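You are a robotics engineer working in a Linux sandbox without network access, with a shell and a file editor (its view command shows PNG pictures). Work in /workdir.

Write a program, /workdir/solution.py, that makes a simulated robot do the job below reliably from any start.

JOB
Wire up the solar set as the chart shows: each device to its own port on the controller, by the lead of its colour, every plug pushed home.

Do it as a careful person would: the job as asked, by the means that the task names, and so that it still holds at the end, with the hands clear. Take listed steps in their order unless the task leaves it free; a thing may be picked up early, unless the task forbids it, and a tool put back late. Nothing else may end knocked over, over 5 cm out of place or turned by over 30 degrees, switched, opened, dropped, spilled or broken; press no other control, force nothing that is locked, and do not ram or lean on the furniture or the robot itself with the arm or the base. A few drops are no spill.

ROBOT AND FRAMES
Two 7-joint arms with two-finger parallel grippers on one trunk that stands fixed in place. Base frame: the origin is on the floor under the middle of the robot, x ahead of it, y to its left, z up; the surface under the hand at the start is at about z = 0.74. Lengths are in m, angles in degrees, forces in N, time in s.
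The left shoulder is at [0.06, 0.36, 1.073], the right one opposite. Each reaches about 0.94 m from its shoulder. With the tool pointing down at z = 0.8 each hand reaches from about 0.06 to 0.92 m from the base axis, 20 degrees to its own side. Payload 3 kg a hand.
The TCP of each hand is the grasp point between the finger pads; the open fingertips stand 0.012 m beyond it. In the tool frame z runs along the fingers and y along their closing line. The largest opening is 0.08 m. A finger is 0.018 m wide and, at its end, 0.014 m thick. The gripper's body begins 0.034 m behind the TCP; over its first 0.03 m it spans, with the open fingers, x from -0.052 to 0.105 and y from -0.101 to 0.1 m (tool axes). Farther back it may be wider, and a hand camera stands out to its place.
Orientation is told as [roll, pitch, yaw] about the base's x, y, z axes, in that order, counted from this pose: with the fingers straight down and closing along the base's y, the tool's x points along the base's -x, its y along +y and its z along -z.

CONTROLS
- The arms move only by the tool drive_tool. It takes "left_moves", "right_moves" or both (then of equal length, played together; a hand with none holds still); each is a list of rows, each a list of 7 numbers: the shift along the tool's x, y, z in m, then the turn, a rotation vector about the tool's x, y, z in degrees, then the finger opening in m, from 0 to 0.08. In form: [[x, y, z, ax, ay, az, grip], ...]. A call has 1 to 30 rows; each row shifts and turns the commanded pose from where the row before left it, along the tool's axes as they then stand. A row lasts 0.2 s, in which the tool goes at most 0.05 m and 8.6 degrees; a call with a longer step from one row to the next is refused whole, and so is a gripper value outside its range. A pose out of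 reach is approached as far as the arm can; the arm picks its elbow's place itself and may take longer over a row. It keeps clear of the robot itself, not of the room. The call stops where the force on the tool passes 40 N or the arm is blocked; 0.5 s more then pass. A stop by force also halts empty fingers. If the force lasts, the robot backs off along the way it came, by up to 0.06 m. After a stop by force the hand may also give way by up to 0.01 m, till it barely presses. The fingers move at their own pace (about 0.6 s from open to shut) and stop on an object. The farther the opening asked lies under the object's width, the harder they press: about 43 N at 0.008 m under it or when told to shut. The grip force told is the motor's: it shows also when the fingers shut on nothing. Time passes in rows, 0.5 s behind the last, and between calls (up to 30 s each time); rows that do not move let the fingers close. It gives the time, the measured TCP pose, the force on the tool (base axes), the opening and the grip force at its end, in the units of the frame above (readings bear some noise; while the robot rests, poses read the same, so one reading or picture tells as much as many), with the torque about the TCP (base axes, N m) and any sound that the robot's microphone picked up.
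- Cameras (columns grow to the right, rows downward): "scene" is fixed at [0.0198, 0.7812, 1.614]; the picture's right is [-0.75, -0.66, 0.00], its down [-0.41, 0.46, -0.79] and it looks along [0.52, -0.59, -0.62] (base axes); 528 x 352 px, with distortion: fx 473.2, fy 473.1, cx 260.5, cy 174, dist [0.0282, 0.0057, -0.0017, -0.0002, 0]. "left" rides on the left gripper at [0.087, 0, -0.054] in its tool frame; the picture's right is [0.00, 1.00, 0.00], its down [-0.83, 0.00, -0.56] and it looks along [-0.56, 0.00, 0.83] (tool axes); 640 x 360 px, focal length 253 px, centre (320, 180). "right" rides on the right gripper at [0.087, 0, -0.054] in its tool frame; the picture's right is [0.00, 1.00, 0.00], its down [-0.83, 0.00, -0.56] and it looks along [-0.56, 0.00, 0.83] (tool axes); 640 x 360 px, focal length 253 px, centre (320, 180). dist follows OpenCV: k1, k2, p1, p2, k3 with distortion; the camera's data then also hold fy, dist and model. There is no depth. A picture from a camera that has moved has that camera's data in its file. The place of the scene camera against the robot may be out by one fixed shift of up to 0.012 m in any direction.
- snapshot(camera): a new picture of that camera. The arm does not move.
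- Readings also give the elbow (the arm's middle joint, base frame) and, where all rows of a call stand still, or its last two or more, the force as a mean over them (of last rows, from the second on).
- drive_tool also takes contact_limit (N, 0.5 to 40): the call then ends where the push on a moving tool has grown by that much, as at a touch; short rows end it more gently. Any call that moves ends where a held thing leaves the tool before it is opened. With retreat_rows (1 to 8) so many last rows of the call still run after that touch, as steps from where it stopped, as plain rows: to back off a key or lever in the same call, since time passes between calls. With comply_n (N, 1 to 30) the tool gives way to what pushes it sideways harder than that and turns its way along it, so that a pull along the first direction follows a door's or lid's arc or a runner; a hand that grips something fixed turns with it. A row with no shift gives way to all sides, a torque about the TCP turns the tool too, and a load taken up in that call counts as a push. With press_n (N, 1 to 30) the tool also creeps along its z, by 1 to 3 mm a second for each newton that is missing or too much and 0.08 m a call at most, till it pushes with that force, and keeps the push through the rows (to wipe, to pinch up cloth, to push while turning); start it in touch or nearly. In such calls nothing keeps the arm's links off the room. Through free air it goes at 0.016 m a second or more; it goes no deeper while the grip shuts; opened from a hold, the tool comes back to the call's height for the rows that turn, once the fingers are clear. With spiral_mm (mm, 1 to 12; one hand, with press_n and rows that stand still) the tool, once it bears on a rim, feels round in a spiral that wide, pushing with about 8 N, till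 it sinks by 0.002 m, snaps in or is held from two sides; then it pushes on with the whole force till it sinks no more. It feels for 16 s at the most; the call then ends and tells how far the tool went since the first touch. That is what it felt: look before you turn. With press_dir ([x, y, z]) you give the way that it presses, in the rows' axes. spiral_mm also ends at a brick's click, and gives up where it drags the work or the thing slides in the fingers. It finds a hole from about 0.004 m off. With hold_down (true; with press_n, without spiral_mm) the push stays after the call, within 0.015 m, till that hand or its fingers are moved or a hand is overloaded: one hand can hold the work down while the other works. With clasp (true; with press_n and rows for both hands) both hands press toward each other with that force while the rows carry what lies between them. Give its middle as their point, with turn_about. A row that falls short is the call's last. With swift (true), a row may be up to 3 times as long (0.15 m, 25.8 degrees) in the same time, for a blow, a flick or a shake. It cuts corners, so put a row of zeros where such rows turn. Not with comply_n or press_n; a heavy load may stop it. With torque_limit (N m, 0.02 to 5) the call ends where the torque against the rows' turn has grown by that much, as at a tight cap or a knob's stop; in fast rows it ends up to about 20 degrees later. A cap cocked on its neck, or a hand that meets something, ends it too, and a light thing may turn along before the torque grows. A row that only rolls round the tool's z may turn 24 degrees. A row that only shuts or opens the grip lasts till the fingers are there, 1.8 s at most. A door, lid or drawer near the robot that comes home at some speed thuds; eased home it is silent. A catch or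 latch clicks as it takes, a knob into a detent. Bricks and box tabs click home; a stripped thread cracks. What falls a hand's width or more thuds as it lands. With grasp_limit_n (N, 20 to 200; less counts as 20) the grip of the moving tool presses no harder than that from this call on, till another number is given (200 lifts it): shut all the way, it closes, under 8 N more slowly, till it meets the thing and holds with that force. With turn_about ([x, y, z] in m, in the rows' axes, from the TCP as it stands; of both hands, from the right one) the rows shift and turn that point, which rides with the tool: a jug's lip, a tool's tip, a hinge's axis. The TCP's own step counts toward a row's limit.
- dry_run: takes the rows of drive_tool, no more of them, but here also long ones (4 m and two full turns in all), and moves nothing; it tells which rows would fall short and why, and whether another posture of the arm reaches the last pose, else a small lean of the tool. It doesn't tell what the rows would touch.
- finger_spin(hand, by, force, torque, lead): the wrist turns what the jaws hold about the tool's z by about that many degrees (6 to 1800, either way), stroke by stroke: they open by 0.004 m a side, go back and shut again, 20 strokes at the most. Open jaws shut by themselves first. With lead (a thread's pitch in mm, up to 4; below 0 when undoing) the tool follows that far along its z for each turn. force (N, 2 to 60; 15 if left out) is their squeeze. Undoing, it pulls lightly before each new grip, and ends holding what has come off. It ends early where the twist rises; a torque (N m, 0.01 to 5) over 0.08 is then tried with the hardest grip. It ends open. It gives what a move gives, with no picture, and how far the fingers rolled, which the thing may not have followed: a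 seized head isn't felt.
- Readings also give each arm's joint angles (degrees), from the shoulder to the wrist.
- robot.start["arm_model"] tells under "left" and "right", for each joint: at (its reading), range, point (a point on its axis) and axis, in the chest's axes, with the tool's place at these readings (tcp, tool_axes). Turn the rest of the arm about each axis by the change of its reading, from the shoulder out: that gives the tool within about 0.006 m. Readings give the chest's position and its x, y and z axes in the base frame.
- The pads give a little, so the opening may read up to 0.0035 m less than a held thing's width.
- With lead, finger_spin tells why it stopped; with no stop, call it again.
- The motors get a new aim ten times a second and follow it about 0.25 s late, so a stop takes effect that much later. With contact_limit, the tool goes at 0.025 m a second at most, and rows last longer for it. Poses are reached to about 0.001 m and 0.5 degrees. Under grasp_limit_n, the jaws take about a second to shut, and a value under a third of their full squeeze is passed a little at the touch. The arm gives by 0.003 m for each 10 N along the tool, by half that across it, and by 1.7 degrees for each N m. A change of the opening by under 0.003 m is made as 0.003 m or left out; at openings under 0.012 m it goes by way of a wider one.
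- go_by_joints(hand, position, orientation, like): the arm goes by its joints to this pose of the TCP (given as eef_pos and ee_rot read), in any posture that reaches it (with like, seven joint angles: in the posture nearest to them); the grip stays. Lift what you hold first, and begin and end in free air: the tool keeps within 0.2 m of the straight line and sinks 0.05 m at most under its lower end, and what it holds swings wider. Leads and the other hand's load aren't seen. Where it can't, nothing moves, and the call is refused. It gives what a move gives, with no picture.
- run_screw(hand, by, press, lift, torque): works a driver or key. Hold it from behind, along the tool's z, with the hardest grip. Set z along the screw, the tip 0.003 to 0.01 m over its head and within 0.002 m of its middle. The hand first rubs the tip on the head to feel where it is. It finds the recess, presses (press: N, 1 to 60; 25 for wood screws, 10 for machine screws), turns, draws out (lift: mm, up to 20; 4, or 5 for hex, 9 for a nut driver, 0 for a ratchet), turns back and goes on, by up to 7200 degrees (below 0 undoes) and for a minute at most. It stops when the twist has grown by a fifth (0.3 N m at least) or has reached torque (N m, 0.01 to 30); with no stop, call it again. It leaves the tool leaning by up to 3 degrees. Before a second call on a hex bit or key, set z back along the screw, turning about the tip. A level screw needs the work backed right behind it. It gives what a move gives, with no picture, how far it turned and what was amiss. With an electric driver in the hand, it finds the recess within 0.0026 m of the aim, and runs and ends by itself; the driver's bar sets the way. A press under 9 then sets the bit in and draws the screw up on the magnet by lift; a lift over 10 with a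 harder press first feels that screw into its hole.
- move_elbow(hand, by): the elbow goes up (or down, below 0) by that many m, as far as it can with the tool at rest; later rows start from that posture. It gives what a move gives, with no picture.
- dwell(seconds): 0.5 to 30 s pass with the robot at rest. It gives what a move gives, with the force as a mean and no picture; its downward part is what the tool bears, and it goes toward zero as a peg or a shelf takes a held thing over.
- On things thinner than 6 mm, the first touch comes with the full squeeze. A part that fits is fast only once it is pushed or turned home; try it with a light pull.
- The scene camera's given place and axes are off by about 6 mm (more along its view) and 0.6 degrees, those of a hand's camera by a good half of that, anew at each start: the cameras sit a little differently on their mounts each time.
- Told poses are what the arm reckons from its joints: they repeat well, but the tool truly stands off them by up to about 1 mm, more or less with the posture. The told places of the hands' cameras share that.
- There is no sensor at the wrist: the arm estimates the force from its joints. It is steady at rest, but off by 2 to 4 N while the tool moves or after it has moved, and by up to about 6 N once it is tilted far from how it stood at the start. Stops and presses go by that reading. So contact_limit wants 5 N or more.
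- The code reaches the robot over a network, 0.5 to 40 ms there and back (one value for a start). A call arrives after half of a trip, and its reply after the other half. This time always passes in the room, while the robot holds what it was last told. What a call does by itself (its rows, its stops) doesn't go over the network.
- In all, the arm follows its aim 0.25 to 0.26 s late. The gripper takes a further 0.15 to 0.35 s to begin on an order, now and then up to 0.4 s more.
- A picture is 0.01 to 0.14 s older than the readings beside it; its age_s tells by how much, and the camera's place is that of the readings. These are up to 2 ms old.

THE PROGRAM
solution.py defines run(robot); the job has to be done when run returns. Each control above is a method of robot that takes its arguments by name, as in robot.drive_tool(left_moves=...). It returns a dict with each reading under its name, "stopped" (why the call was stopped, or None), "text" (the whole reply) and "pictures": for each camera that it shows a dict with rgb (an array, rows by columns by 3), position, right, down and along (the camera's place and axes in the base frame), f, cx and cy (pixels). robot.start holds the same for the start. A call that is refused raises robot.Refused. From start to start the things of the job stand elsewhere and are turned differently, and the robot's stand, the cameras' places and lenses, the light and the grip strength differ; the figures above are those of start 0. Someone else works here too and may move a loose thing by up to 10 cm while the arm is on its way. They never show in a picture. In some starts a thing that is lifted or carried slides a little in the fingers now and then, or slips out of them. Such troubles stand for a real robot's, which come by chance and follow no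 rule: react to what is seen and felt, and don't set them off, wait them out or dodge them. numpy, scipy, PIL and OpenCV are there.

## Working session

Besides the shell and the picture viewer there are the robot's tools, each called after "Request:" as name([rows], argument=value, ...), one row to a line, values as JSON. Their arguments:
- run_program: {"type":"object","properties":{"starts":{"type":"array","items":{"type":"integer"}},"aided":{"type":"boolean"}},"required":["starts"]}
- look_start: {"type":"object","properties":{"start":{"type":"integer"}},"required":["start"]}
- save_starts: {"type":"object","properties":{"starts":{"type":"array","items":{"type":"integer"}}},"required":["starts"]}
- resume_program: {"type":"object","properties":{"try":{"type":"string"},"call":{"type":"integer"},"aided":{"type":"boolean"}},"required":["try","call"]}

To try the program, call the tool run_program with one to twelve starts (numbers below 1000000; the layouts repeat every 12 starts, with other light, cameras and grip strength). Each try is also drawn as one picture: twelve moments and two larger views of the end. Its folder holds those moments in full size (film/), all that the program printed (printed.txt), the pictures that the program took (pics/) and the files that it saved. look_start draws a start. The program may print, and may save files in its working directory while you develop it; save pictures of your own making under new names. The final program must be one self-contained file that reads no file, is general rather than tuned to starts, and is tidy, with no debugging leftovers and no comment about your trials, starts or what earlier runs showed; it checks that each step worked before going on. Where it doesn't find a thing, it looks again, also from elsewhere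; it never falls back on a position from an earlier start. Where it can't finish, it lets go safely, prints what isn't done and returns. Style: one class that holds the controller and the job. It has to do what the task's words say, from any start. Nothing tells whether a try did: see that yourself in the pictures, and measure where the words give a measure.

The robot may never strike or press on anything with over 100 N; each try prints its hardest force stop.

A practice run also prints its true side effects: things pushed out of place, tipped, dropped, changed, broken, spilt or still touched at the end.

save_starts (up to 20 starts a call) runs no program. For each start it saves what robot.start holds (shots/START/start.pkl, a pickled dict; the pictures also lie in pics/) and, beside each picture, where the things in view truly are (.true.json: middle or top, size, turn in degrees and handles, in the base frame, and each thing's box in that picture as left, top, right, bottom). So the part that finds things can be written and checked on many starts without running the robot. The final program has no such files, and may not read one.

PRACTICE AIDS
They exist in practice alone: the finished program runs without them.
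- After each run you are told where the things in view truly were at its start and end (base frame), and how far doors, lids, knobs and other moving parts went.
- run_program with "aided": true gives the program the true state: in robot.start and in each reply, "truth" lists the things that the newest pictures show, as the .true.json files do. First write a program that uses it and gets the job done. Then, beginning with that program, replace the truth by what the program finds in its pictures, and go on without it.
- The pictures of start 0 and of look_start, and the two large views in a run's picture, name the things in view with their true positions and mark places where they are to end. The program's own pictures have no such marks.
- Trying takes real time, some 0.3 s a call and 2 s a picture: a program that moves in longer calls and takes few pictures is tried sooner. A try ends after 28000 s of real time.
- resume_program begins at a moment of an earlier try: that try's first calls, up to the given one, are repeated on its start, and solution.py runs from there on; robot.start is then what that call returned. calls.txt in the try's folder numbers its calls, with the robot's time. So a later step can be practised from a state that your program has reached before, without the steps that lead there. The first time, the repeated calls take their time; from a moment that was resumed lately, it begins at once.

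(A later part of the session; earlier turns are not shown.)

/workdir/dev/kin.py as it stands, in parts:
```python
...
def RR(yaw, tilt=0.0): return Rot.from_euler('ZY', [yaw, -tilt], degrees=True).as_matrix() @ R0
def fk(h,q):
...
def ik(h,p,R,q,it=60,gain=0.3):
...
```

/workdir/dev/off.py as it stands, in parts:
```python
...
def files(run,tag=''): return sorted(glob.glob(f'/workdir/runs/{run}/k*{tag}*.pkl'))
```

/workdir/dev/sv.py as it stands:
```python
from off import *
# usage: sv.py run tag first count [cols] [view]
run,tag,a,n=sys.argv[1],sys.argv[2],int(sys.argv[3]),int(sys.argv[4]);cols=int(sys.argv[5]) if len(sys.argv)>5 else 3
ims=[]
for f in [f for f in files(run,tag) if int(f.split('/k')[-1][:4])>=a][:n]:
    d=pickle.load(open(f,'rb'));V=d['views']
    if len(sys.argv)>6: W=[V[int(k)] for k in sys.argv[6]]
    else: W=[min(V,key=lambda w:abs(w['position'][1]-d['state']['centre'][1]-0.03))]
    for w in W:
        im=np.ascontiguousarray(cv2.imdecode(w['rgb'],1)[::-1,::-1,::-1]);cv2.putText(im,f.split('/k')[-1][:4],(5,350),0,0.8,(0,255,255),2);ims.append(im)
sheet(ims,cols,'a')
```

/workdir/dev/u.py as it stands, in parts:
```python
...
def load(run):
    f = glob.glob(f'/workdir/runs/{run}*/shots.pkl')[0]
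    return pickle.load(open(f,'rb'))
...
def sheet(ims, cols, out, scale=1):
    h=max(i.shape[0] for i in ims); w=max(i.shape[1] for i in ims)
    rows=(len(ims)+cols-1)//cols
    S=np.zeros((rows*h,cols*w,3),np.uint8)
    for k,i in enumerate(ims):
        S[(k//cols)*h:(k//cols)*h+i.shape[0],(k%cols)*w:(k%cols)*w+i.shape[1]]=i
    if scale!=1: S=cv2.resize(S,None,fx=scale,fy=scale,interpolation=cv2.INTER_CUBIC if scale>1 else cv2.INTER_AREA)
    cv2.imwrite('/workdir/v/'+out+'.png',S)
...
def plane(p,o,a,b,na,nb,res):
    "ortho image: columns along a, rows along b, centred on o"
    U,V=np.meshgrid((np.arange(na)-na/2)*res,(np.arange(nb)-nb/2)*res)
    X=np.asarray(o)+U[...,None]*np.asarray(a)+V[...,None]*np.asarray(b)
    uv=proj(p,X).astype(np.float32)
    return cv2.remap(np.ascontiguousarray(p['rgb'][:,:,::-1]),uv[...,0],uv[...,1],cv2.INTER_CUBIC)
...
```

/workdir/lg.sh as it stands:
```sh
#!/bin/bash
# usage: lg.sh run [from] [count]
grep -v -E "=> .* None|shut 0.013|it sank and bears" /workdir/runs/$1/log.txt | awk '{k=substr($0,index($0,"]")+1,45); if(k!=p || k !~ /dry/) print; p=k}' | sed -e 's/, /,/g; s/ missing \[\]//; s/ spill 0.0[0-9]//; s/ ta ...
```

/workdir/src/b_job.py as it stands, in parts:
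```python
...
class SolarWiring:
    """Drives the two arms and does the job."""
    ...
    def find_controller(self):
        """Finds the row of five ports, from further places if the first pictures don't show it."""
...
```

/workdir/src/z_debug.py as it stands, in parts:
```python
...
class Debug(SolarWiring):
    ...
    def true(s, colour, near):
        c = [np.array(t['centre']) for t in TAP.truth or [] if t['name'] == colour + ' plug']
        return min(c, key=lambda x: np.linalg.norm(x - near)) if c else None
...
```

View /workdir/start0/pics/000_scene.png

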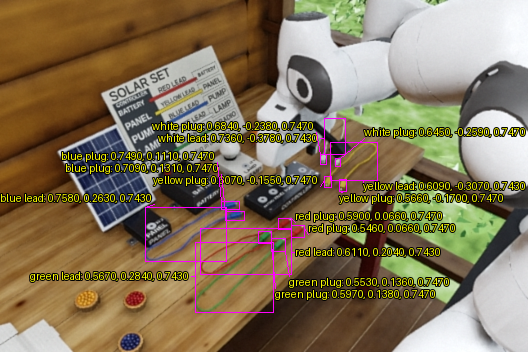

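```bash
cd /workdir/dev; ls ../runs/008_start2 | head -80 | tr '\n' ' '; ../lg.sh 008_start2 1 70 170; python3 sv.py 008_start2 survey 0 9 3
```

```text
calls.txt film film.png k0054_survey.pkl k0067_held.pkl k0072_held.pkl k0084_survey.pkl k0097_held.pkl k0109_survey.pkl k0122_held.pkl k0126_held.pkl k0139_survey.pkl k0152_held.pkl k0156_held.pkl k0168_survey.pkl k0180_held.pkl k0184_held.pkl k0196_survey.pkl k0208_held.pkl k0221_survey.pkl k0233_held.pkl k0236_held.pkl k0248_survey.pkl k0260_held.pkl k0263_held.pkl k0275_survey.pkl k0287_held.pkl k0291_held.pkl k0304_survey.pkl k0316_held.pkl k0319_held.pkl k0331_survey.pkl k0352_held.pkl k0365_survey.pkl k0377_held.pkl k0381_held.pkl k0387_held.pkl k0399_survey.pkl k0411_held.pkl k0414_held.pkl k0426_survey.pkl k0438_held.pkl k0450_survey.pkl k0462_held.pkl k0466_held.pkl k0472_held.pkl k0478_held.pkl k0495_survey.pkl k0507_held.pkl k0510_held.pkl k0522_survey.pkl k0530_survey.pkl log.txt pics printed.txt solution.py [46 60s] set True [ 0.6242 -0.1286  0.7768] {'red': [145,179,70],'yellow': [145,349,32],'blue': [145,-349,26],'white': [145,0,28],'green': [145,-179,42]}
[54 71s] SURVEY r[-138,76,7]@-119 r[-99,55,7]@-119 y[-118,-147,7]@113 y[-158,-165,7]@115 b[12,164,7]@-86 b[56,165,7]@-88 g[-108,175,7]@-100 g[-63,164,7]@-95 missing ['whi
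[56 80s] CONNECT ('blue','port') left [12,164,7] style (-40,15,0.009,0.003) 0.036 gcost 3.7 cost 7.8 yaw -251->5
[67 98s] held prior [9.1,0.0,10.9] fit [12.8,0.0,11.0] 49.0 true [12.3,-0.1,11.0] fill 0.99
[72 109s] held prior [12.9,0.0,10.8] fit [13.5,0.0,10.9] 48.4 true [12.6,-0.1,11.1] fill 0.99
[74 115s] press True tip [0.1,-1.1,-10.0] 4.1s F [-1.3,0.7,2.2]
[76 119s] => blue True
[84 126s] SURVEY r[-138,76,7]@-119 r[-100,56,7]@-120 y[-118,-147,7]@113 y[-158,-165,7]@114 b[54,173,7]@19 g[-108,175,7]@-100 g[-63,164,7]@-95 missing ['white']
[86 134s] TRANSFER blue left [54,173,7] style (-20,15,0.0,0.003) to [-140,345,7] @112 gcost 1.2 cost 4.7
[97 150s] held prior [-0.1,0.0,10.0] fit [0.1,0.0,10.1] 69.6 true [2.3,-0.4,10.2] fill 0.96 tail 0.81
[101 160s] => blue True
[109 168s] SURVEY r[-139,76,8]@-119 r[-100,55,7]@-118 y[-118,-147,7]@114 y[-159,-165,7]@114 b[-140,349,7]@121 g[-108,175,7]@-101 g[-63,164,7]@-95 missing ['white']
[111 176s] CONNECT ('blue','device') right [-140,349,7] style (-45,0,0.009,0.003) 0.03 gcost 1.3 cost 5.3 yaw -59->-60
[122 191s] held prior [9.1,0.0,10.5] fit [9.2,0.0,10.5] 44.3 true [6.4,0.8,10.8] fill 1.00
[126 200s] held prior [9.4,0.0,10.4] fit None None true [5.9,0.2,12.0] fill 0.50
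[131 214s] => blue False
[139 222s] SURVEY r[-138,76,7]@-119 r[-84,86,7]@-138 y[-118,-147,7]@113 y[-159,-164,7]@114 b[-136,343,13]@122 g[-108,175,7]@-100 g[-63,164,7]@-96 missing ['white']
[141 229s] CONNECT ('blue','device') right [-136,343,13] style (-45,0,0.005,0.003) 0.03 gcost 0.3 cost 4.3 yaw -58->-60
[152 244s] held prior [9.2,0.0,9.4] fit [9.1,0.0,9.4] 44.2 true [6.3,0.4,9.9] fill 0.99
[156 253s] held prior [9.2,0.0,9.3] fit [7.6,0.0,9.4] 43.8 true [6.4,1.0,10.5] fill 0.74
[158 259s] press True tip [1.1,-0.9,-9.4] 4.1s F [-4.4,-2.6,6.6]
[160 263s] => blue True
[168 271s] SURVEY r[-139,77,7]@-116 r[-84,88,7]@-142 y[-118,-147,7]@114 y[-158,-164,7]@114 g[-108,175,7]@-100 g[-63,164,7]@-95 missing ['white']
[170 282s] CONNECT ('green','device') right [-108,175,7] style (-40,0,0.005,0.0055) 0.03 gcost 3.3 cost 8.1 yaw 80->40
[180 295s] held prior [5.5,0.0,13.6] fit [6.2,0.0,13.7] 49.2 true [7.3,-0.7,14.4] fill 0.98
[184 302s] held prior [6.4,0.0,13.6] fit [8.2,0.0,13.5] 49.1 true [6.4,-0.7,14.8] fill 0.96
[186 308s] press True tip [-0.7,-2.4,-9.2] 4.1s F [-2.3,-3.7,4.9]
[188 312s] => green True
[196 320s] SURVEY r[-84,88,7]@-141 r[-139,77,7]@-116 y[-118,-147,7]@113 y[-158,-164,7]@114 g[-53,142,7]@171 missing ['white']
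[198 328s] TRANSFER green right [-53,142,7] style (15,-15,0.0,0.003) to [-140,-380,7] @-145 gcost 3.7 cost 6.7
[208 341s] held prior [0.9,0.0,9.2] fit [1.3,0.0,9.3] 106.0 true [1.8,0.7,9.2] fill 0.86 tail 0.50
[213 354s] => green True
[221 362s] SURVEY r[-139,77,7]@-116 r[-84,86,7]@-141 y[-118,-147,7]@114 y[-158,-164,7]@114 g[-139,-378,7]@-144 missing ['white']
[223 370s] CONNECT ('green','port') right [-139,-378,7] style (-40,0,0.005,0.003) 0.03 gcost 2.5 cost 9.3 yaw 36->55
[233 382s] held prior [4.6,0.0,11.1] fit [4.8,0.0,11.1] 49.7 true [5.7,-0.2,11.1] fill 0.99
[236 388s] held prior [4.9,0.0,11.1] fit [5.7,0.0,11.0] 49.2 true [6.4,0.5,10.8] fill 0.97
[238 394s] press True tip [-0.1,-1.9,-6.5] 3.7s F [-3.4,-3.4,7.3]
[240 398s] => green True
[248 406s] SURVEY r[-139,77,7]@-116 r[-84,87,7]@-141 y[-118,-147,7]@113 y[-158,-164,7]@114 missing ['white']
[250 414s] CONNECT ('yellow','port') right [-158,-164,7] style (-45,0,0.009,0.003) 0.03 gcost 2.0 cost 6.6 yaw -66->-35
[260 427s] held prior [8.6,0.0,10.8] fit [8.5,0.0,10.9] 44.5 true [5.9,-0.5,10.6] fill 1.00
[263 433s] held prior [8.6,0.0,10.8] fit None None true [6.7,0.4,10.0] fill 0.49
[267 444s] => yellow False
[275 451s] SURVEY r[-139,77,7]@-116 r[-84,87,7]@-141 y[-129,-135,7]@172 y[-156,-163,7]@123 missing ['white']
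[277 460s] CONNECT ('yellow','port') right [-129,-135,7] style (-40,0,0.005,0.003) 0.03 gcost 2.3 cost 7.5 yaw -8->-45
[287 472s] held prior [5.5,0.0,10.6] fit [5.3,0.0,10.7] 49.9 true [4.6,0.6,10.8] fill 1.00
[291 478s] held prior [5.4,0.0,10.7] fit None None true [4.4,0.2,10.5] fill 0.29 tail 0.84
[296 490s] => yellow False
[304 498s] SURVEY r[-139,77,7]@-116 r[-84,87,7]@-141 y[-160,-170,7]@167 y[-176,-135,7]@168 missing ['white']
[306 506s] CONNECT ('yellow','port') right [-160,-170,7] style (-45,0,0.009,0.003) 0.023 gcost 4.6 cost 9.1 yaw -13->-30
[316 518s] held prior [9.4,0.0,11.0] fit [9.1,0.0,11.0] 44.6 true [8.0,0.1,11.3] fill 1.00 spill 0.22
[319 524s] held prior [9.2,0.0,11.0] fit [8.5,0.0,10.9] 43.8 true [8.8,-0.3,10.6] fill 0.62
[321 530s] press True tip [1.1,-0.3,-8.6] 3.4s F [-1.4,-4.6,1.8]
[323 533s] => yellow True
[331 541s] SURVEY r[-139,77,7]@-116 r[-84,87,7]@-141 y[-173,-117,14]@-166 missing ['white']
[333 546s] dry: left hand would fall short: row 2,3,4,5,6,7,8,9 (row 2: joint 1 at its end (1 is at the shoulder); short by 0.084 m and 3.0 degrees; another posture of th
[342 552s] TRANSFER yellow right [-173,-117,14] style (-45,-28,0.009,0.003) to [-115,295,7] @115 gcost 4.5 cost 5.8
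[352 564s] held prior [13.4,0.0,8.1] fit [19.0,0.0,8.0] 40.9 true [18.5,0.2,6.1] fill 1.00
[357 577s] => yellow True
[365 584s] SURVEY r[-139,77,7]@-116 r[-84,87,7]@-141 y[-110,288,7]@132 missing ['white']
[367 590s] CONNECT ('yellow','device') left [-110,288,7] style (-40,15,0.005,0.003) 0.036 gcost 1.3 cost 4.0 yaw -33->15
[377 602s] held prior [4.5,0.0,11.6] fit [6.6,0.0,11.6] 49.2 true [6.0,-0.4,11.4] fill 0.99
[381 608s] held prior [6.7,0.0,11.6] fit [6.5,0.0,11.7] 48.7 true [5.7,-0.1,11.2] fill 0.98
[384 630s] press False tip [3.6,-0.7,-7.6] 19.7s F [-18.5,9.2,27.8]
[385 632s] move failed left off [3.1,-2.0,-12.6] -1 0 goal [0.7581 0.2173 0.8333] 15 F [-2.5,0.6,-0.4] q [137.9,-73.5,-114.3,105.3,-134.7,58.6,100.6]
[387 633s] held prior [6.5,0.0,11.6] fit [6.0,0.0,11.7] 48.2 true [5.5,0.1,11.2] fill 0.98
[389 652s] press True tip [1.9,-0.4,-10.0] 17.1s F [-2.9,0.5,2.3]
[391 656s] => yellow True
[399 663s] SURVEY r[-139,77,7]@-116 r[-84,87,7]@-140 missing ['white']
[401 672s] CONNECT ('red','device') right [-139,77,7] style (-45,28,0.009,0.003) 0.034 gcost 6.1 cost 8.6 yaw 92->65
```

View /workdir/v/a.png

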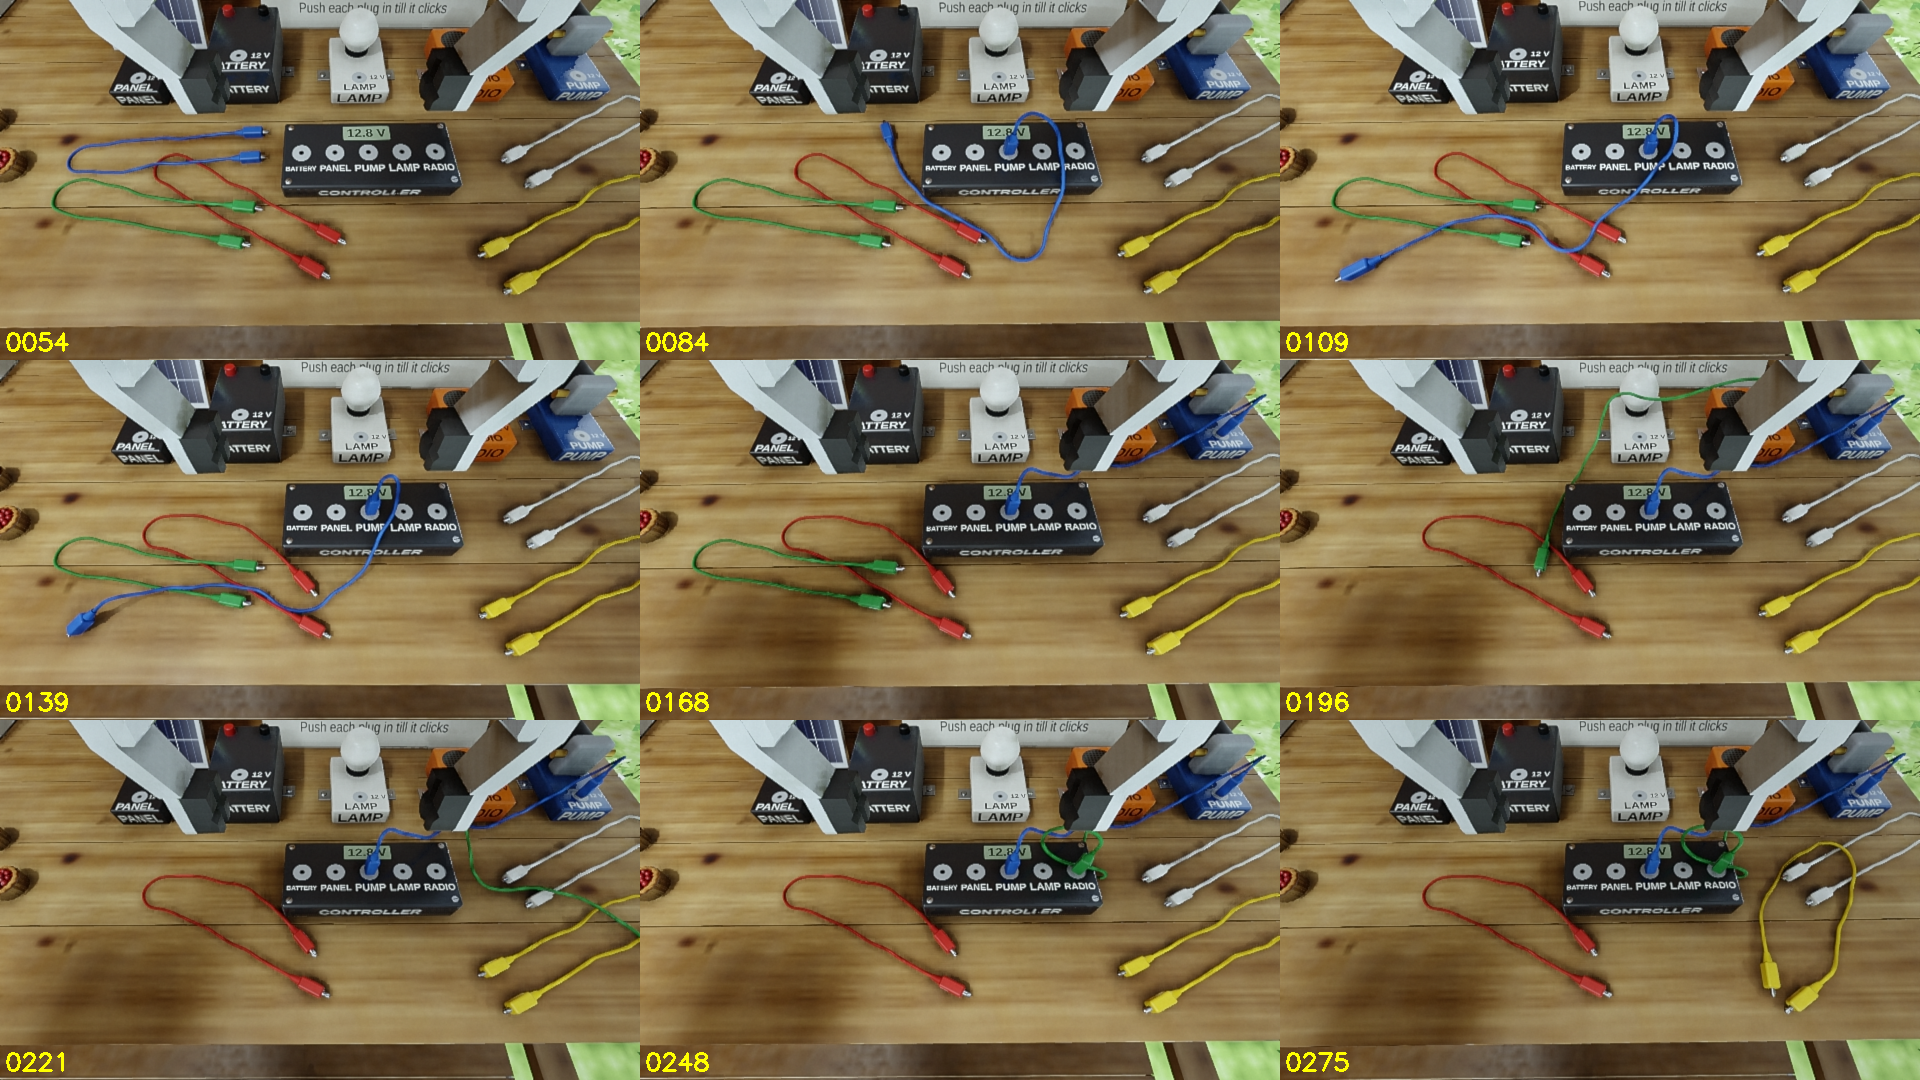

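```bash
cd /workdir/dev; ls ../shots ../shots/0 ../shots/0/pics; python3 - <<'E'
import json,glob,numpy as np
for s in range(12):
    T={}
    L=[]
    for f in glob.glob(f'/workdir/shots/{s}/pics/*.true.json'):
        d=json.load(open(f))
        d=d if isinstance(d,list) else d.get('things',d)
        if s==0 and 'scene' in f: print(json.dumps(d)[:900])
        break
E
```

```text
../shots:
0
1
10
11
2
3
4
5
6
7
8
9

../shots/0:
pics
start.pkl

../shots/0/pics:
000_left.json
000_left.png
000_left.true.json
000_right.json
000_right.png
000_right.true.json
000_scene.json
000_scene.png
000_scene.true.json
[{"name": "red lead", "centre": [0.611, 0.204, 0.743], "corners": [[0.654, 0.302, 0.742], [0.625, 0.316, 0.742], [0.547, 0.09, 0.747], [0.591, 0.09, 0.747]], "top_z": 0.747, "box": [200, 228, 291, 274]}, {"name": "red plug", "centre": [0.546, 0.066, 0.747], "size": [0.014, 0.014, 0.052], "yaw": 66.0, "tilt": 90, "foot_top_z": [0.74, 0.754], "box": [291, 225, 304, 237]}, {"name": "red plug", "centre": [0.59, 0.066, 0.747], "size": [0.014, 0.014, 0.052], "yaw": 57.0, "tilt": 90, "foot_top_z": [0.74, 0.754], "box": [278, 218, 291, 229]}, {"name": "yellow lead", "centre": [0.609, -0.307, 0.743], "corners": [[0.631, -0.413, 0.742], [0.615, -0.177, 0.747], [0.574, -0.192, 0.747], [0.599, -0.413, 0.742]], "top_z": 0.747, "box": [330, 142, 377, 180]}, {"name": "yellow plug", "centre": [0.566, -0.17, 0.747], "size": [0.014, 0.014, 0.052], "yaw": 115.0, "tilt": 90, "foot_top_z": [0.74, 0.754], "bo
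```

```bash
cd /workdir/dev; cat > lay.py <<'E'
from u import *
import json
ims=[]
for s in range(12):
    st=pickle.load(open(f'/workdir/shots/{s}/start.pkl','rb'))
    T=[]
    for cam in ('scene','left','right'):
        T+=json.load(open(f'/workdir/shots/{s}/pics/000_{cam}.true.json'))
    C=[t for t in T if t['name']=='controller'] or [t for t in T if 'controller' in t['name']]
    C=np.array(C[0]['centre'])
    res=0.0016
    parts=[]
    for h,sg in (('left',1),('right',-1)):
        im=plane(st['pictures'][h],[C[0],C[1]+sg*0.24,0.745],np.array([0,-1,0]),np.array([-1,0,0]),300,270,res)
        parts.append(im)
    im=np.hstack(parts);cv2.putText(im,f'{s} C={C[0]:.3f},{C[1]:.3f}',(200,262),0,0.6,(0,255,255),2);ims.append(im)
    seen=set();out=[]
    for t in T:
        if t['name'].endswith('plug'):
            k=(t['name'],tuple(t['centre']))
            if k in seen: continue
            seen.add(k);out.append(f"{t['name'][0]}({(t['centre'][0]-C[0])*1000:.0f},{(t['centre'][1]-C[1])*1000:.0f})@{t['yaw']:.0f}")
    print(s,C[:2],' '.join(sorted(out)))
sheet(ims,3,'a')
E
python3 lay.py
```

```text
Traceback (most recent call last):
  File "/workdir/dev/lay.py", line 9, in <module>
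    C=[t for t in T if t['name']=='controller'] or [t for t in T if 'controller' in t['name']]
                       ~^^^^^^^^
TypeError: string indices must be integers, not 'str'
```

View /workdir/v/a.png

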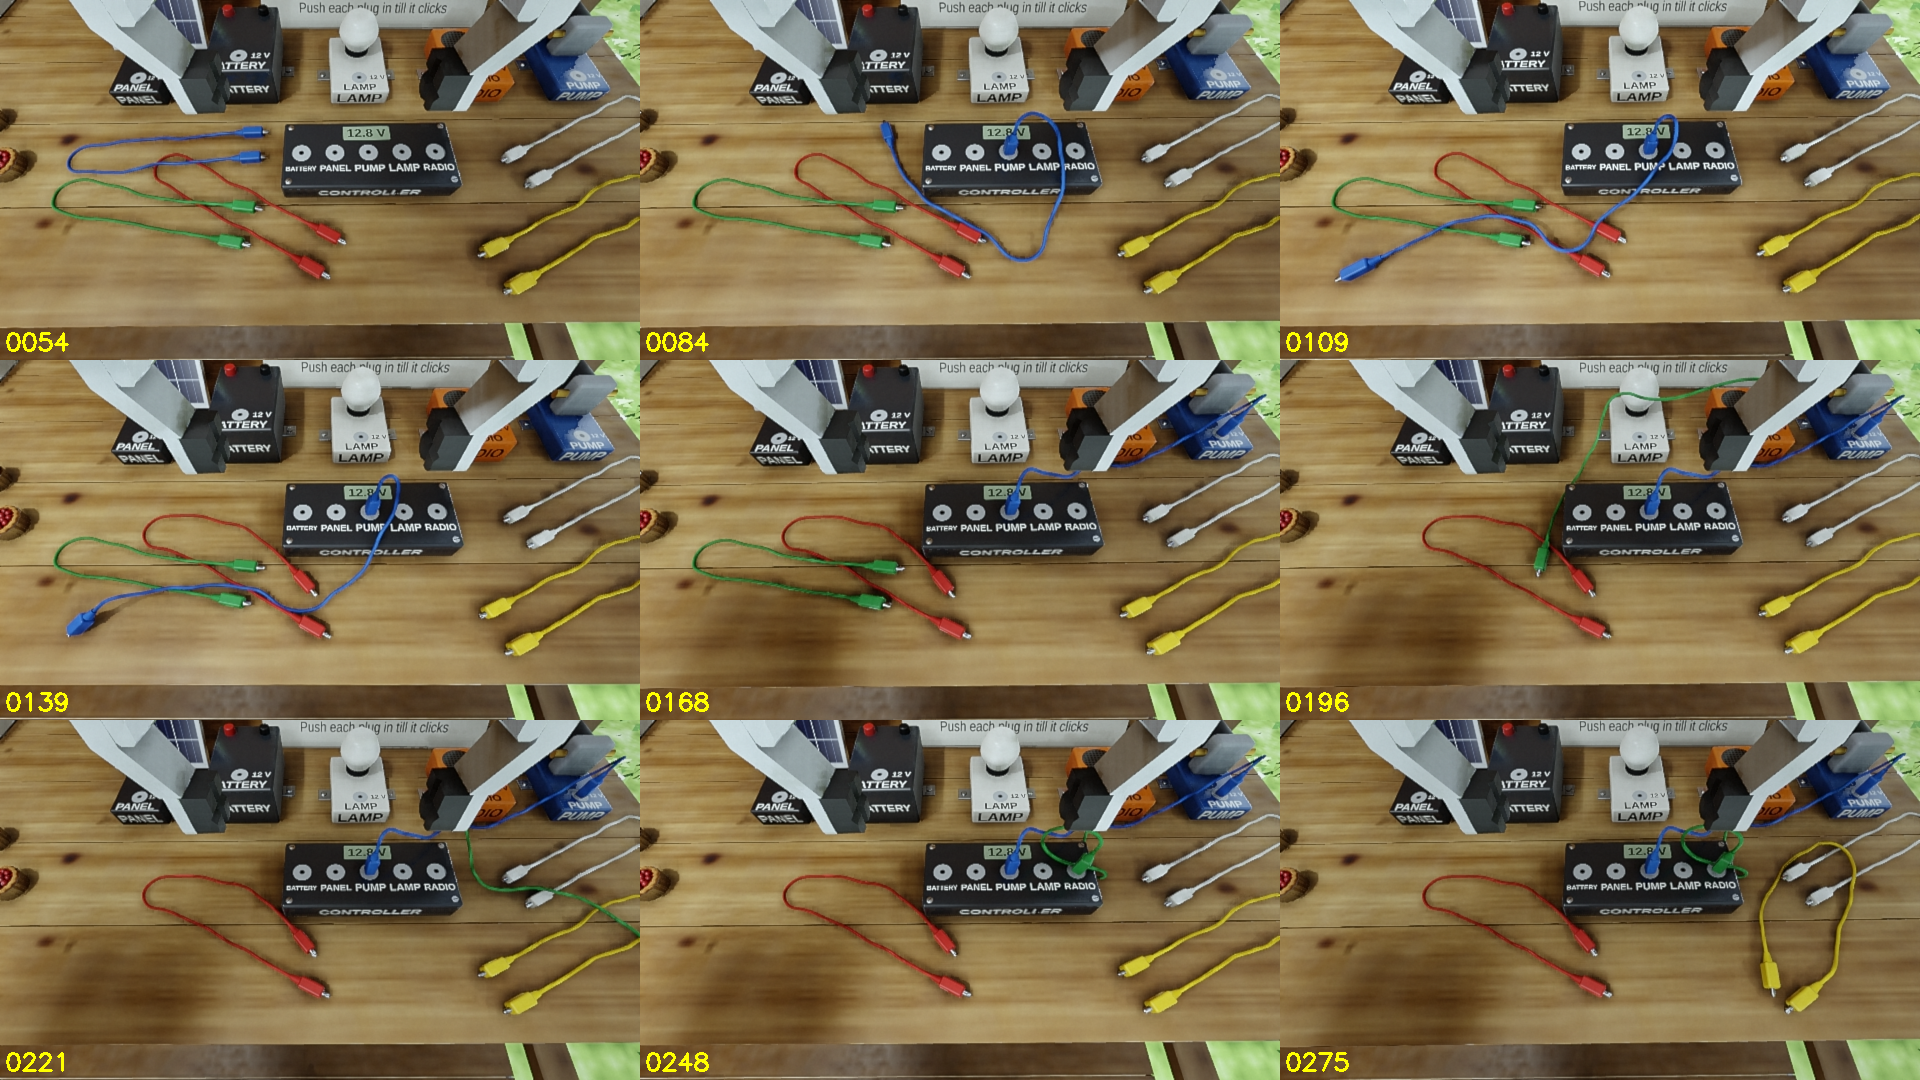

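```bash
cd /workdir/dev; sed -i "s|T+=json.load(open(f'/workdir/shots/{s}/pics/000_{cam}.true.json'))|d=json.load(open(f'/workdir/shots/{s}/pics/000_{cam}.true.json'));T+=d['things']|" lay.py; python3 lay.py
```

```text
Traceback (most recent call last):
  File "/workdir/dev/lay.py", line 10, in <module>
    C=np.array(C[0]['centre'])
               ~^^^
IndexError: list index out of range
```

```bash
cd /workdir/dev; python3 - <<'E'
import json
d=json.load(open('/workdir/shots/0/pics/000_scene.true.json'))
print(d.keys(),[t['name'] for t in d['things']])
E
cat > lay.py <<'E'
from off import *
from u import plane
import json
ims=[]
for s in range(12):
    st=pickle.load(open(f'/workdir/shots/{s}/start.pkl','rb'))
    j=SolarWiring(Record(start=st)); j.find_controller(); C=j.centre
    T=[]
    for cam in ('scene','left','right'):
        T+=json.load(open(f'/workdir/shots/{s}/pics/000_{cam}.true.json'))['things']
    res=0.0016
    parts=[]
    for h,sg in (('left',1),('right',-1)):
        im=plane(st['pictures'][h],[C[0],C[1]+sg*0.24,0.745],np.array([0,-1,0]),np.array([-1,0,0]),300,270,res)
        parts.append(im)
    im=np.hstack(parts);cv2.putText(im,f'{s} C={C[0]:.3f},{C[1]:.3f}',(200,262),0,0.6,(0,255,255),2);ims.append(im)
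    seen=set();out=[]
    for t in T:
        if t['name'].endswith('plug'):
            k=(t['name'],tuple(t['centre']))
            if k in seen: continue
            seen.add(k);out.append(f"{t['name'][0]}({(t['centre'][0]-C[0])*1000:.0f},{(t['centre'][1]-C[1])*1000:.0f})@{t['yaw']:.0f}")
    print(s,C[:2],' '.join(sorted(out)))
sheet(ims,3,'a')
E
python3 lay.py
```

```text
dict_keys(['time_s', 'things']) ['red lead', 'red plug', 'red plug', 'yellow lead', 'yellow plug', 'yellow plug', 'blue lead', 'blue plug', 'blue plug', 'white lead', 'white plug', 'white plug', 'green lead', 'green plug', 'green plug']
0 [ 0.674 -0.036] b(35,167)@53 b(75,147)@70 g(-121,172)@98 g(-77,174)@120 r(-128,102)@66 r(-84,102)@57 w(-29,-223)@116 w(10,-202)@122 y(-108,-134)@115 y(-67,-119)@100
1 [ 0.673 -0.085] b(44,199)@73 b(88,196)@62 g(-105,133)@88 g(-149,137)@83 r(-50,232)@91 r(-8,221)@76 w(-117,-158)@86 w(-73,-159)@93 y(-132,-63)@99 y(-88,-57)@114
2 [ 0.623 -0.135] b(14,170)@-86 b(58,171)@99 g(-107,180)@-114 g(-61,169)@-96 r(-137,81)@-174 r(-98,60)@62 w(-25,-230)@114 w(14,-210)@119 y(-117,-142)@101 y(-157,-159)@114
3 [ 0.672 -0.039] b(38,201)@-18 b(81,201)@11 g(-100,159)@97 g(-144,156)@92 r(-49,180)@72 r(-6,174)@-107 w(-19,-156)@71 w(23,-169)@77 y(-113,-120)@81 y(-157,-123)@95
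4 [ 0.627 -0.034] b(53,181)@64 b(9,183)@75 g(-124,187)@138 g(-168,179)@101 r(-120,98)@-134 r(-160,80)@72 w(20,-195)@115 w(62,-182)@101 y(-134,-54)@108 y(-92,-41)@95
5 [ 0.672 -0.133] b(-32,240)@86 b(11,232)@55 g(-103,226)@87 g(-145,236)@75 r(-104,93)@109 r(-148,90)@82 w(34,-164)@76 w(77,-173)@81 y(-139,-97)@82 y(-96,-104)@68
6 [ 0.622 -0.134] b(20,223)@71 b(64,218)@60 g(-116,174)@-166 g(-78,196)@-164 r(-126,56)@-107 r(-90,82)@-148 w(-16,-219)@91 w(28,-218)@92 y(-115,-79)@118 y(-150,-106)@133
7 [ 0.675 -0.084] b(50,238)@100 b(6,235)@89 g(-119,167)@24 g(-154,196)@-44 r(-4,160)@90 r(-47,159)@16 w(-100,-59)@84 w(-143,-69)@123 y(-107,-193)@79 y(-64,-202)@43
8 [ 0.669 -0.178] b(14,228)@1 b(63,229)@107 g(-110,188)@103 g(-12,189)@43 r(-115,98)@100 r(-159,104)@101 w(-4,-201)@100 w(39,-191)@106 y(-132,-87)@111 y(-91,-71)@98
9 [ 0.62  -0.081] b(35,199)@62 b(75,180)@69 g(-107,62)@101 g(-150,55)@96 r(-18,178)@82 r(-61,184)@98 w(31,-221)@100 w(74,-212)@105 y(-60,-199)@106 y(-98,-221)@120
10 [ 0.669 -0.131] b(43,170)@78 b(86,171)@66 g(-128,152)@-5 g(-79,149)@-9 r(-33,182)@-69 r(7,179)@112 w(-118,-93)@120 w(-75,-86)@83 y(-100,-202)@73 y(-58,-215)@41
11 [ 0.679 -0.03 ] b(31,161)@77 b(75,161)@65 g(-124,91)@-162 g(-165,74)@-135 r(-13,189)@116 r(-53,169)@132 w(-31,-184)@79 w(12,-191)@84 y(-109,-126)@-40 y(-146,-102)@-64
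```

View /workdir/v/a.png

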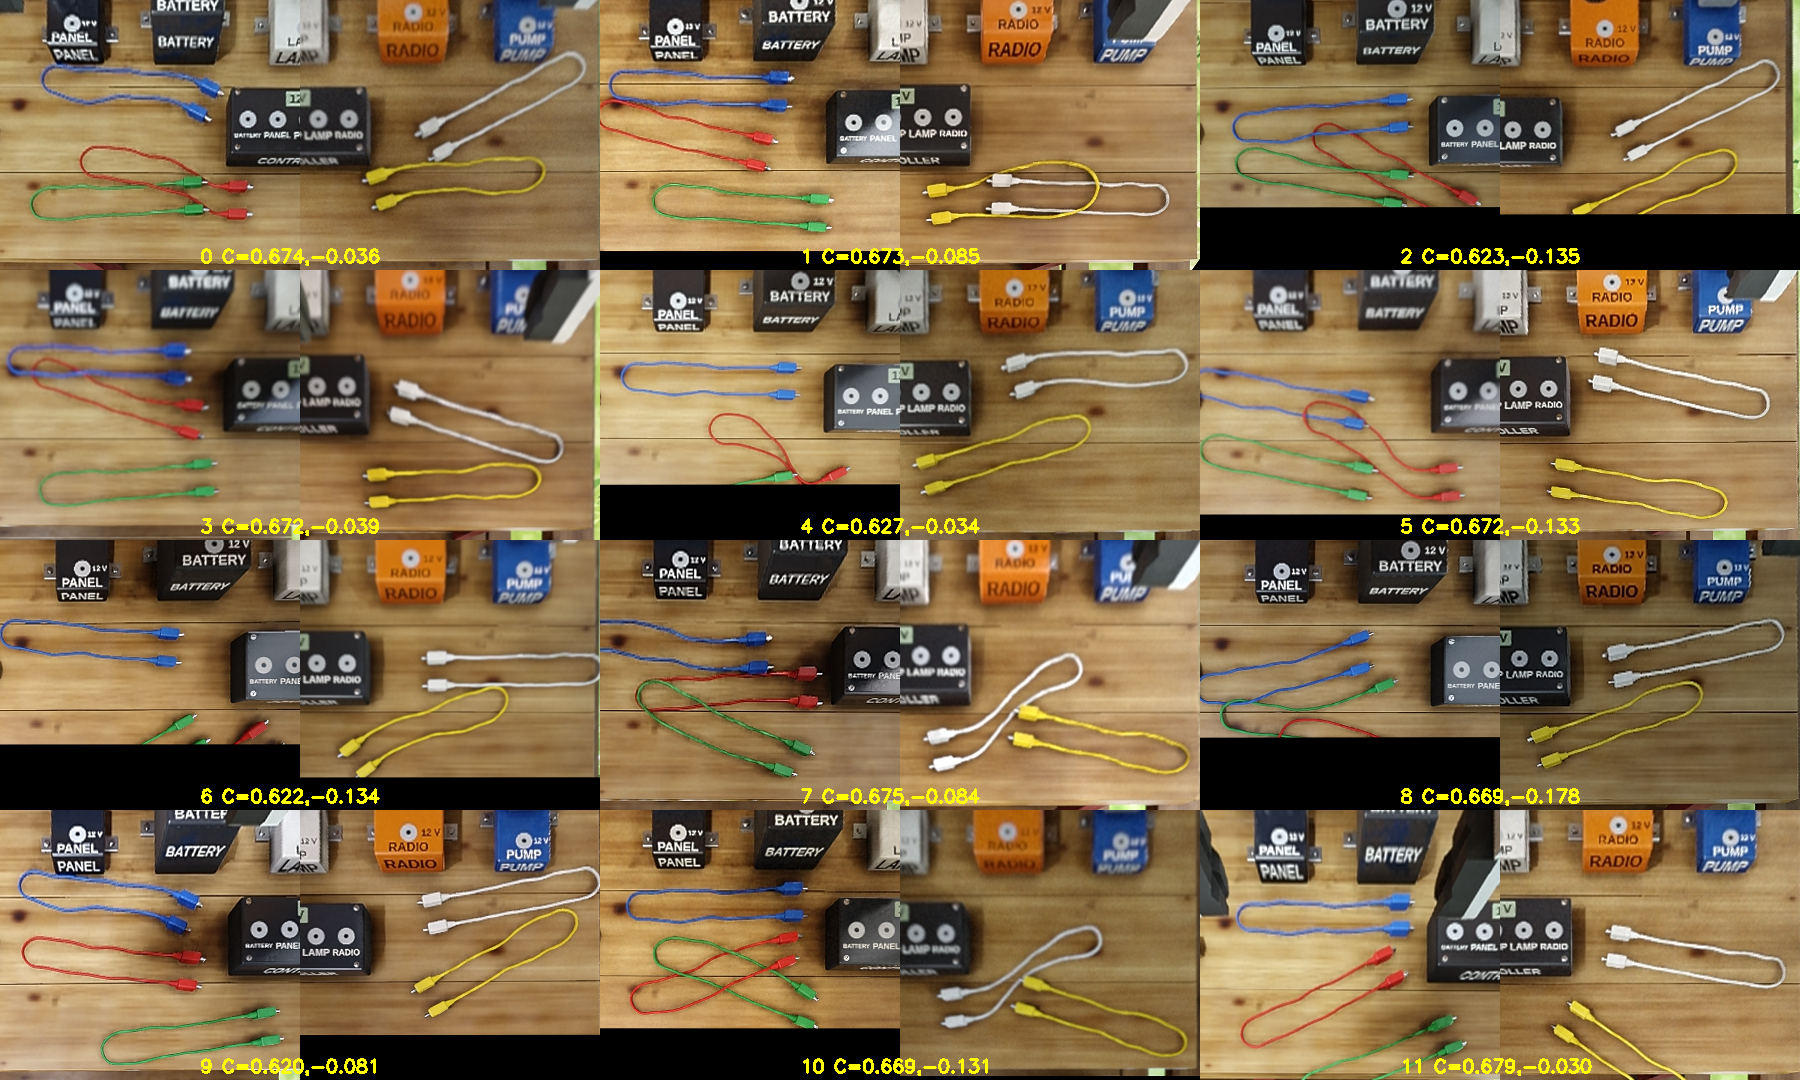

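```bash
cd /workdir/dev; cat > q2.py <<'E'
from off import *
for run in sys.argv[1:]:
    last=None
    for f in files(run):
        d=pickle.load(open(f,'rb'));r=d['readings']
        if 'held' in f:
            h=d['hand'];t=d['views'][0]['tool']
            k=(h,round(t.yaw/15),round(t.tilt/30))
            if k==last: continue
            last=k
            print(f[-13:-9],h[0],np.round(t.position*100).astype(int),f'y{t.yaw:.0f} t{t.tilt:.0f}',np.round(r[h+'_joint angles']).astype(int).tolist(),np.round(np.array(r[h+'_elbow'])*100).astype(int))
E
python3 q2.py 008_start2 | head -24; echo; python3 q2.py 008_start10 | head -16; python3 - <<'E'
import pickle
s=pickle.load(open('/workdir/shots/0/start.pkl','rb'))
for h in ('left','right'): print(h,s['arm_model'][h])
E
```

```text
0067 l [64  4 81] y-250 t-40 [-33, 68, 54, 111, -68, 10, -193] [ 36  48 114]
0072 l [ 61 -13  84] y5 t49 [91, 64, -53, 101, -2, 10, 75] [ 12   5 117]
0097 l [68  4 81] y-147 t-20 [43, 44, -15, 99, -15, 30, -102] [ 28  19 124]
0122 r [49 22 81] y-59 t-45 [20, 55, 33, 92, 33, 36, 72] [ 32 -22 120]
0126 r [ 76 -47  83] y-60 t44 [18, 45, -27, 101, -54, 24, 110] [ 33 -31 124]
0152 r [49 21 81] y-58 t-21 [32, 49, 22, 91, 7, 37, 98] [ 29 -18 122]
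0156 r [ 76 -47  83] y-60 t44 [16, 45, -25, 100, -56, 25, 111] [ 34 -32 124]
0180 r [52  5 81] y80 t-40 [40, 54, 12, 75, -28, 90, -20] [ 28 -15 119]
0184 r [ 76 -32  84] y40 t49 [-46, 57, 55, 113, 29, -5, -91] [ 31 -52 120]
0208 r [57  1 81] y-23 t15 [28, 36, 9, 111, -38, 30, 91] [ 28 -23 128]
0233 r [ 49 -50  81] y36 t-40 [-130, -49, 122, 126, 15, 58, -56] [ 29 -20 125]
0236 r [ 62 -23  84] y55 t50 [-130, -32, 138, 130, 115, 51, -138] [ 24 -23 131]
0260 r [ 47 -30  81] y-66 t-45 [-134, -35, 129, 134, 67, 78, 12] [ 26 -24 130]
0263 r [62 -8 84] y-35 t44 [-83, -65, 118, 120, 28, 20, 65] [ 10  -5 117]
0287 r [ 50 -26  81] y-8 t-40 [-128, -43, 134, 114, 37, 82, -10] [ 27 -20 126]
0291 r [62 -8 84] y-45 t50 [-80, -76, 113, 114, 30, 32, 76] [  8  -4 112]
0316 r [ 47 -30  81] y-13 t-45 [-132, -42, 133, 118, 36, 85, -11] [ 27 -21 127]
0319 r [62 -8 84] y-30 t45 [-83, -66, 118, 121, 35, 15, 56] [  9  -5 117]
0352 r [ 46 -24  82] y-13 t-16 [-92, -41, 111, 139, 57, 59, -14] [ 15 -13 129]
0377 l [52 16 81] y-34 t-41 [152, -73, -110, 98, -56, 104, 29] [ 37  44 114]
0381 l [76 22 83] y15 t49 [140, -67, -117, 107, -132, 57, 104] [ 34  50 116]
0411 r [49 -4 81] y91 t-45 [-86, -58, 126, 105, 13, 69, -56] [ 10  -6 120]
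0414 r [76  4 88] y65 t45 [-125, -59, 140, 78, 97, 47, -95] [ 28 -14 118]
0438 l [54 -6 81] y23 t15 [162, -82, -102, 106, -100, 82, 113] [ 38  38 110]

0086 r [54 -8 81] y122 t-45 [12, 40, 33, 114, -73, 71, -31] [ 30 -26 127]
0090 r [ 67 -13  84] y-15 t44 [69, 49, -54, 116, -65, -4, 119] [ 22 -13 124]
0115 r [76  5 81] y171 t-20 [32, 62, 0, 65, -21, 40, -124] [ 33 -19 115]
0141 r [ 71 -40  81] y127 t-45 [29, 42, -33, 112, -70, 18, -53] [ 31 -27 126]
0145 r [ 81 -49  83] y25 t45 [-26, 50, 21, 91, 66, 14, -104] [ 34 -46 122]
0200 r [ 69 -43  81] y208 t-40 [-58, 54, 39, 116, -72, -5, -172] [ 26 -58 121]
0204 r [ 81 -49  83] y25 t50 [-52, 64, 49, 99, 11, -2, -73] [ 30 -56 116]
0243 r [54  3 81] y69 t-40 [20, 64, 39, 68, -45, 101, -6] [ 34 -20 115]
0247 r [ 81 -32  85] y40 t49 [-47, 70, 53, 98, -39, 4, -33] [ 32 -54 114]
0271 r [60 -1 80] y5 t0 [-3, 48, 39, 103, -42, 46, 53] [ 34 -32 124]
0296 r [ 62 -51  81] y12 t-40 [-37, 56, 37, 82, -40, 94, -2] [ 33 -50 119]
0326 r [ 67 -23  84] y85 t45 [-59, 73, 66, 113, -33, 34, -71] [ 28 -59 113]
left {'at': [15.76, -14.13, 7.8, 134.8, 2.2, 59.21, 22.17], 'range': [[-164.0, 164.0], [-99.0, 99.0], [-164.0, 164.0], [6.0, 174.0], [-164.0, 164.0], [-33.0, 179.0], [-209.0, 119.0]], 'point': [[0.06, 0.36, 0.0], [0.06, 0.36, 0.0], [-0.0143, 0.381, 0.3064], [0.059, 0.3486, 0.3264], [0.4023, 0.2051, 0.2008], [0.4023, 0.2051, 0.2008], [0.4838, 0.1719, 0.0938]], 'axis': [[0.0, 0.0, -1.0], [0.2716, 0.9624, 0.0], [0.235, -0.0663, -0.9697], [0.3958, 0.9177, 0.0331], [-0.7955, 0.3246, 0.5116], [0.3779, 0.9259, 0.0001], [-0.0003, 0.0, 1.0]], 'slides': [False, False, False, False, False, False, False], 'tcp': [0.4839, 0.1719, -0.0062], 'tool_axes': [[-1.0, 0.0006, -0.0003], [0.0006, 1.0, 0.0], [0.0003, 0.0, -1.0]]}
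right {'at': [13.67, -3.14, 4.7, 131.45, 0.39, 51.77, 18.15], 'range': [[-164.0, 164.0], [-99.0, 99.0], [-164.0, 164.0], [6.0, 174.0], [-164.0, 164.0], [-33.0, 179.0], [-209.0, 119.0]], 'point': [[0.06, -0.36, 0.0], [0.06, -0.36, 0.0], [0.0432, -0.3641, 0.3155], [0.1213, -0.3381, 0.32], [0.456, -0.2278, 0.1467], [0.456, -0.2278, 0.1467], [0.5395, -0.2004, 0.0395]], 'axis': [[0.0, 0.0, 1.0], [-0.2364, 0.9717, 0.0], [-0.0533, -0.013, 0.9985], [-0.3151, 0.949, -0.0045], [0.7455, 0.2446, -0.62], [-0.3112, 0.9504, 0.0008], [-0.0017, 0.0003, -1.0]], 'slides': [False, False, False, False, False, False, False], 'tcp': [0.5393, -0.2003, -0.0605], 'tool_axes': [[-1.0, 0.0003, 0.0017], [0.0003, 1.0, 0.0003], [-0.0017, 0.0003, -1.0]]}
```

```bash
cd /workdir/dev; cat > k2.py <<'E'
from kin import *
rng=np.random.default_rng(0)
def best(h,p,yaw,tilt,N=40):
    R=RR(yaw,tilt)
    q0=np.column_stack([rng.uniform(-60,100,N),rng.uniform(20,70,N),rng.uniform(-60,60,N),np.full(N,105),rng.uniform(-100,100,N),rng.uniform(10,90,N),rng.uniform(-200,110,N)])
    q,e,m=ik(h,np.array(p),R,q0,it=40,gain=0.15)
    P=fk(h,q)[2];ok=(e<0.002)&(P[:,3,2]>1.10)&(q[:,1]>0)
    out=[]
    for sel in (q[:,6]>-45,q[:,6]<=-45):
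        s=ok&sel
        out.append(f'{m[s].max():.0f}' if s.any() else '-')
    return '/'.join(out)
for h,pts in (('left',[(0.5,0.05),(0.55,0.18),(0.65,0.05),(0.72,0.15),(0.52,-0.15),(0.65,-0.25)]),):
  print('yaw',list(range(-180,180,30)))
  for p in pts:
    print(h,p,' '.join(f'{best(h,[*p,0.757],y,-45):>6}' for y in range(-180,180,30)))
print('insertion', list(range(-90,91,20)))
for p in [(0.675,0.06,.777),(0.675,-0.1,.777),(0.675,-0.22,.777),(0.625,-0.1,.777),(0.82,0.32,.772),(0.82,0.17,.772),(0.82,0.15,.81),(0.82,0.0,.81),(0.82,-0.03,.768),(0.82,-0.13,.768),(0.77,-0.13,.768)]:
    print(p,' '.join(f'{best("left",np.array(p)-RR(y,45)@[0.006,0,0.022],y,45):>6}' for y in range(-90,91,20)))
E
time python3 k2.py
```

```text
yaw [-180, -150, -120, -90, -60, -30, 0, 30, 60, 90, 120, 150]
left (0.5, 0.05)  41/26  50/46  59/53  53/35   47/-   46/-   49/-   55/-   57/-  48/11  27/17   6/10
left (0.55, 0.18)   20/-  46/29  52/47  58/48  52/25   48/-   49/-   54/-   60/-   49/-  45/23   11/5
left (0.65, 0.05)  47/42   -/52  45/45  33/32    -/-    -/-    -/-   31/-   44/-   51/-  52/28  21/21
left (0.72, 0.15)  33/34   -/50   -/45  32/32    -/-    -/-    -/-    -/-   35/-   46/-   51/-  30/27
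left (0.52, -0.15)   -/51  40/45  34/33    -/-    -/-    -/-    -/-   36/-   47/-   51/1  29/24  35/35
left (0.65, -0.25)    -/-    -/-    -/-    -/-    -/-    -/-    -/-    -/-    -/-    -/-    -/-    -/-
insertion [-90, -70, -50, -30, -10, 10, 30, 50, 70, 90]
(0.675, 0.06, 0.777)   -/55  31/58  30/47  23/26  22/23  31/12   31/-   27/-   14/-    -/-
(0.675, -0.1, 0.777)   -/45  32/47  34/44  21/36   31/1   35/-   28/-    7/-    -/-    -/-
(0.675, -0.22, 0.777)   -/31  27/34  30/33   34/-   32/-    -/-    -/-    -/-    -/-    -/-
(0.625, -0.1, 0.777)   -/51  31/53  36/39  17/36  31/12   33/-   27/-   18/-    -/-    -/-
(0.82, 0.32, 0.772)   -/31   -/42   -/47  30/48  33/42  16/31   33/-   31/-   26/-    -/-
(0.82, 0.17, 0.772)   -/32   -/41  26/44  31/43  22/36   30/-   32/-   26/-    -/-    -/-
(0.82, 0.15, 0.81)   -/36   -/45  33/48  34/46  36/37   33/-   38/-   29/-    -/-    -/-
(0.82, 0.0, 0.81)    -/-   -/37  33/40  35/37   39/-   37/-   29/-    -/-    -/-    -/-
(0.82, -0.03, 0.768)    -/-   -/29   -/31  30/29   31/-   30/-    -/-    -/-    -/-    -/-
(0.82, -0.13, 0.768)    -/-    -/-    -/-    -/-    -/-    -/-    -/-    -/-    -/-    -/-
(0.77, -0.13, 0.768)    -/-    -/-   -/29   29/-   29/-    -/-    -/-    -/-    -/-    -/-
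real	0m6.589s
user	0m6.687s
sys	0m0.068s
```

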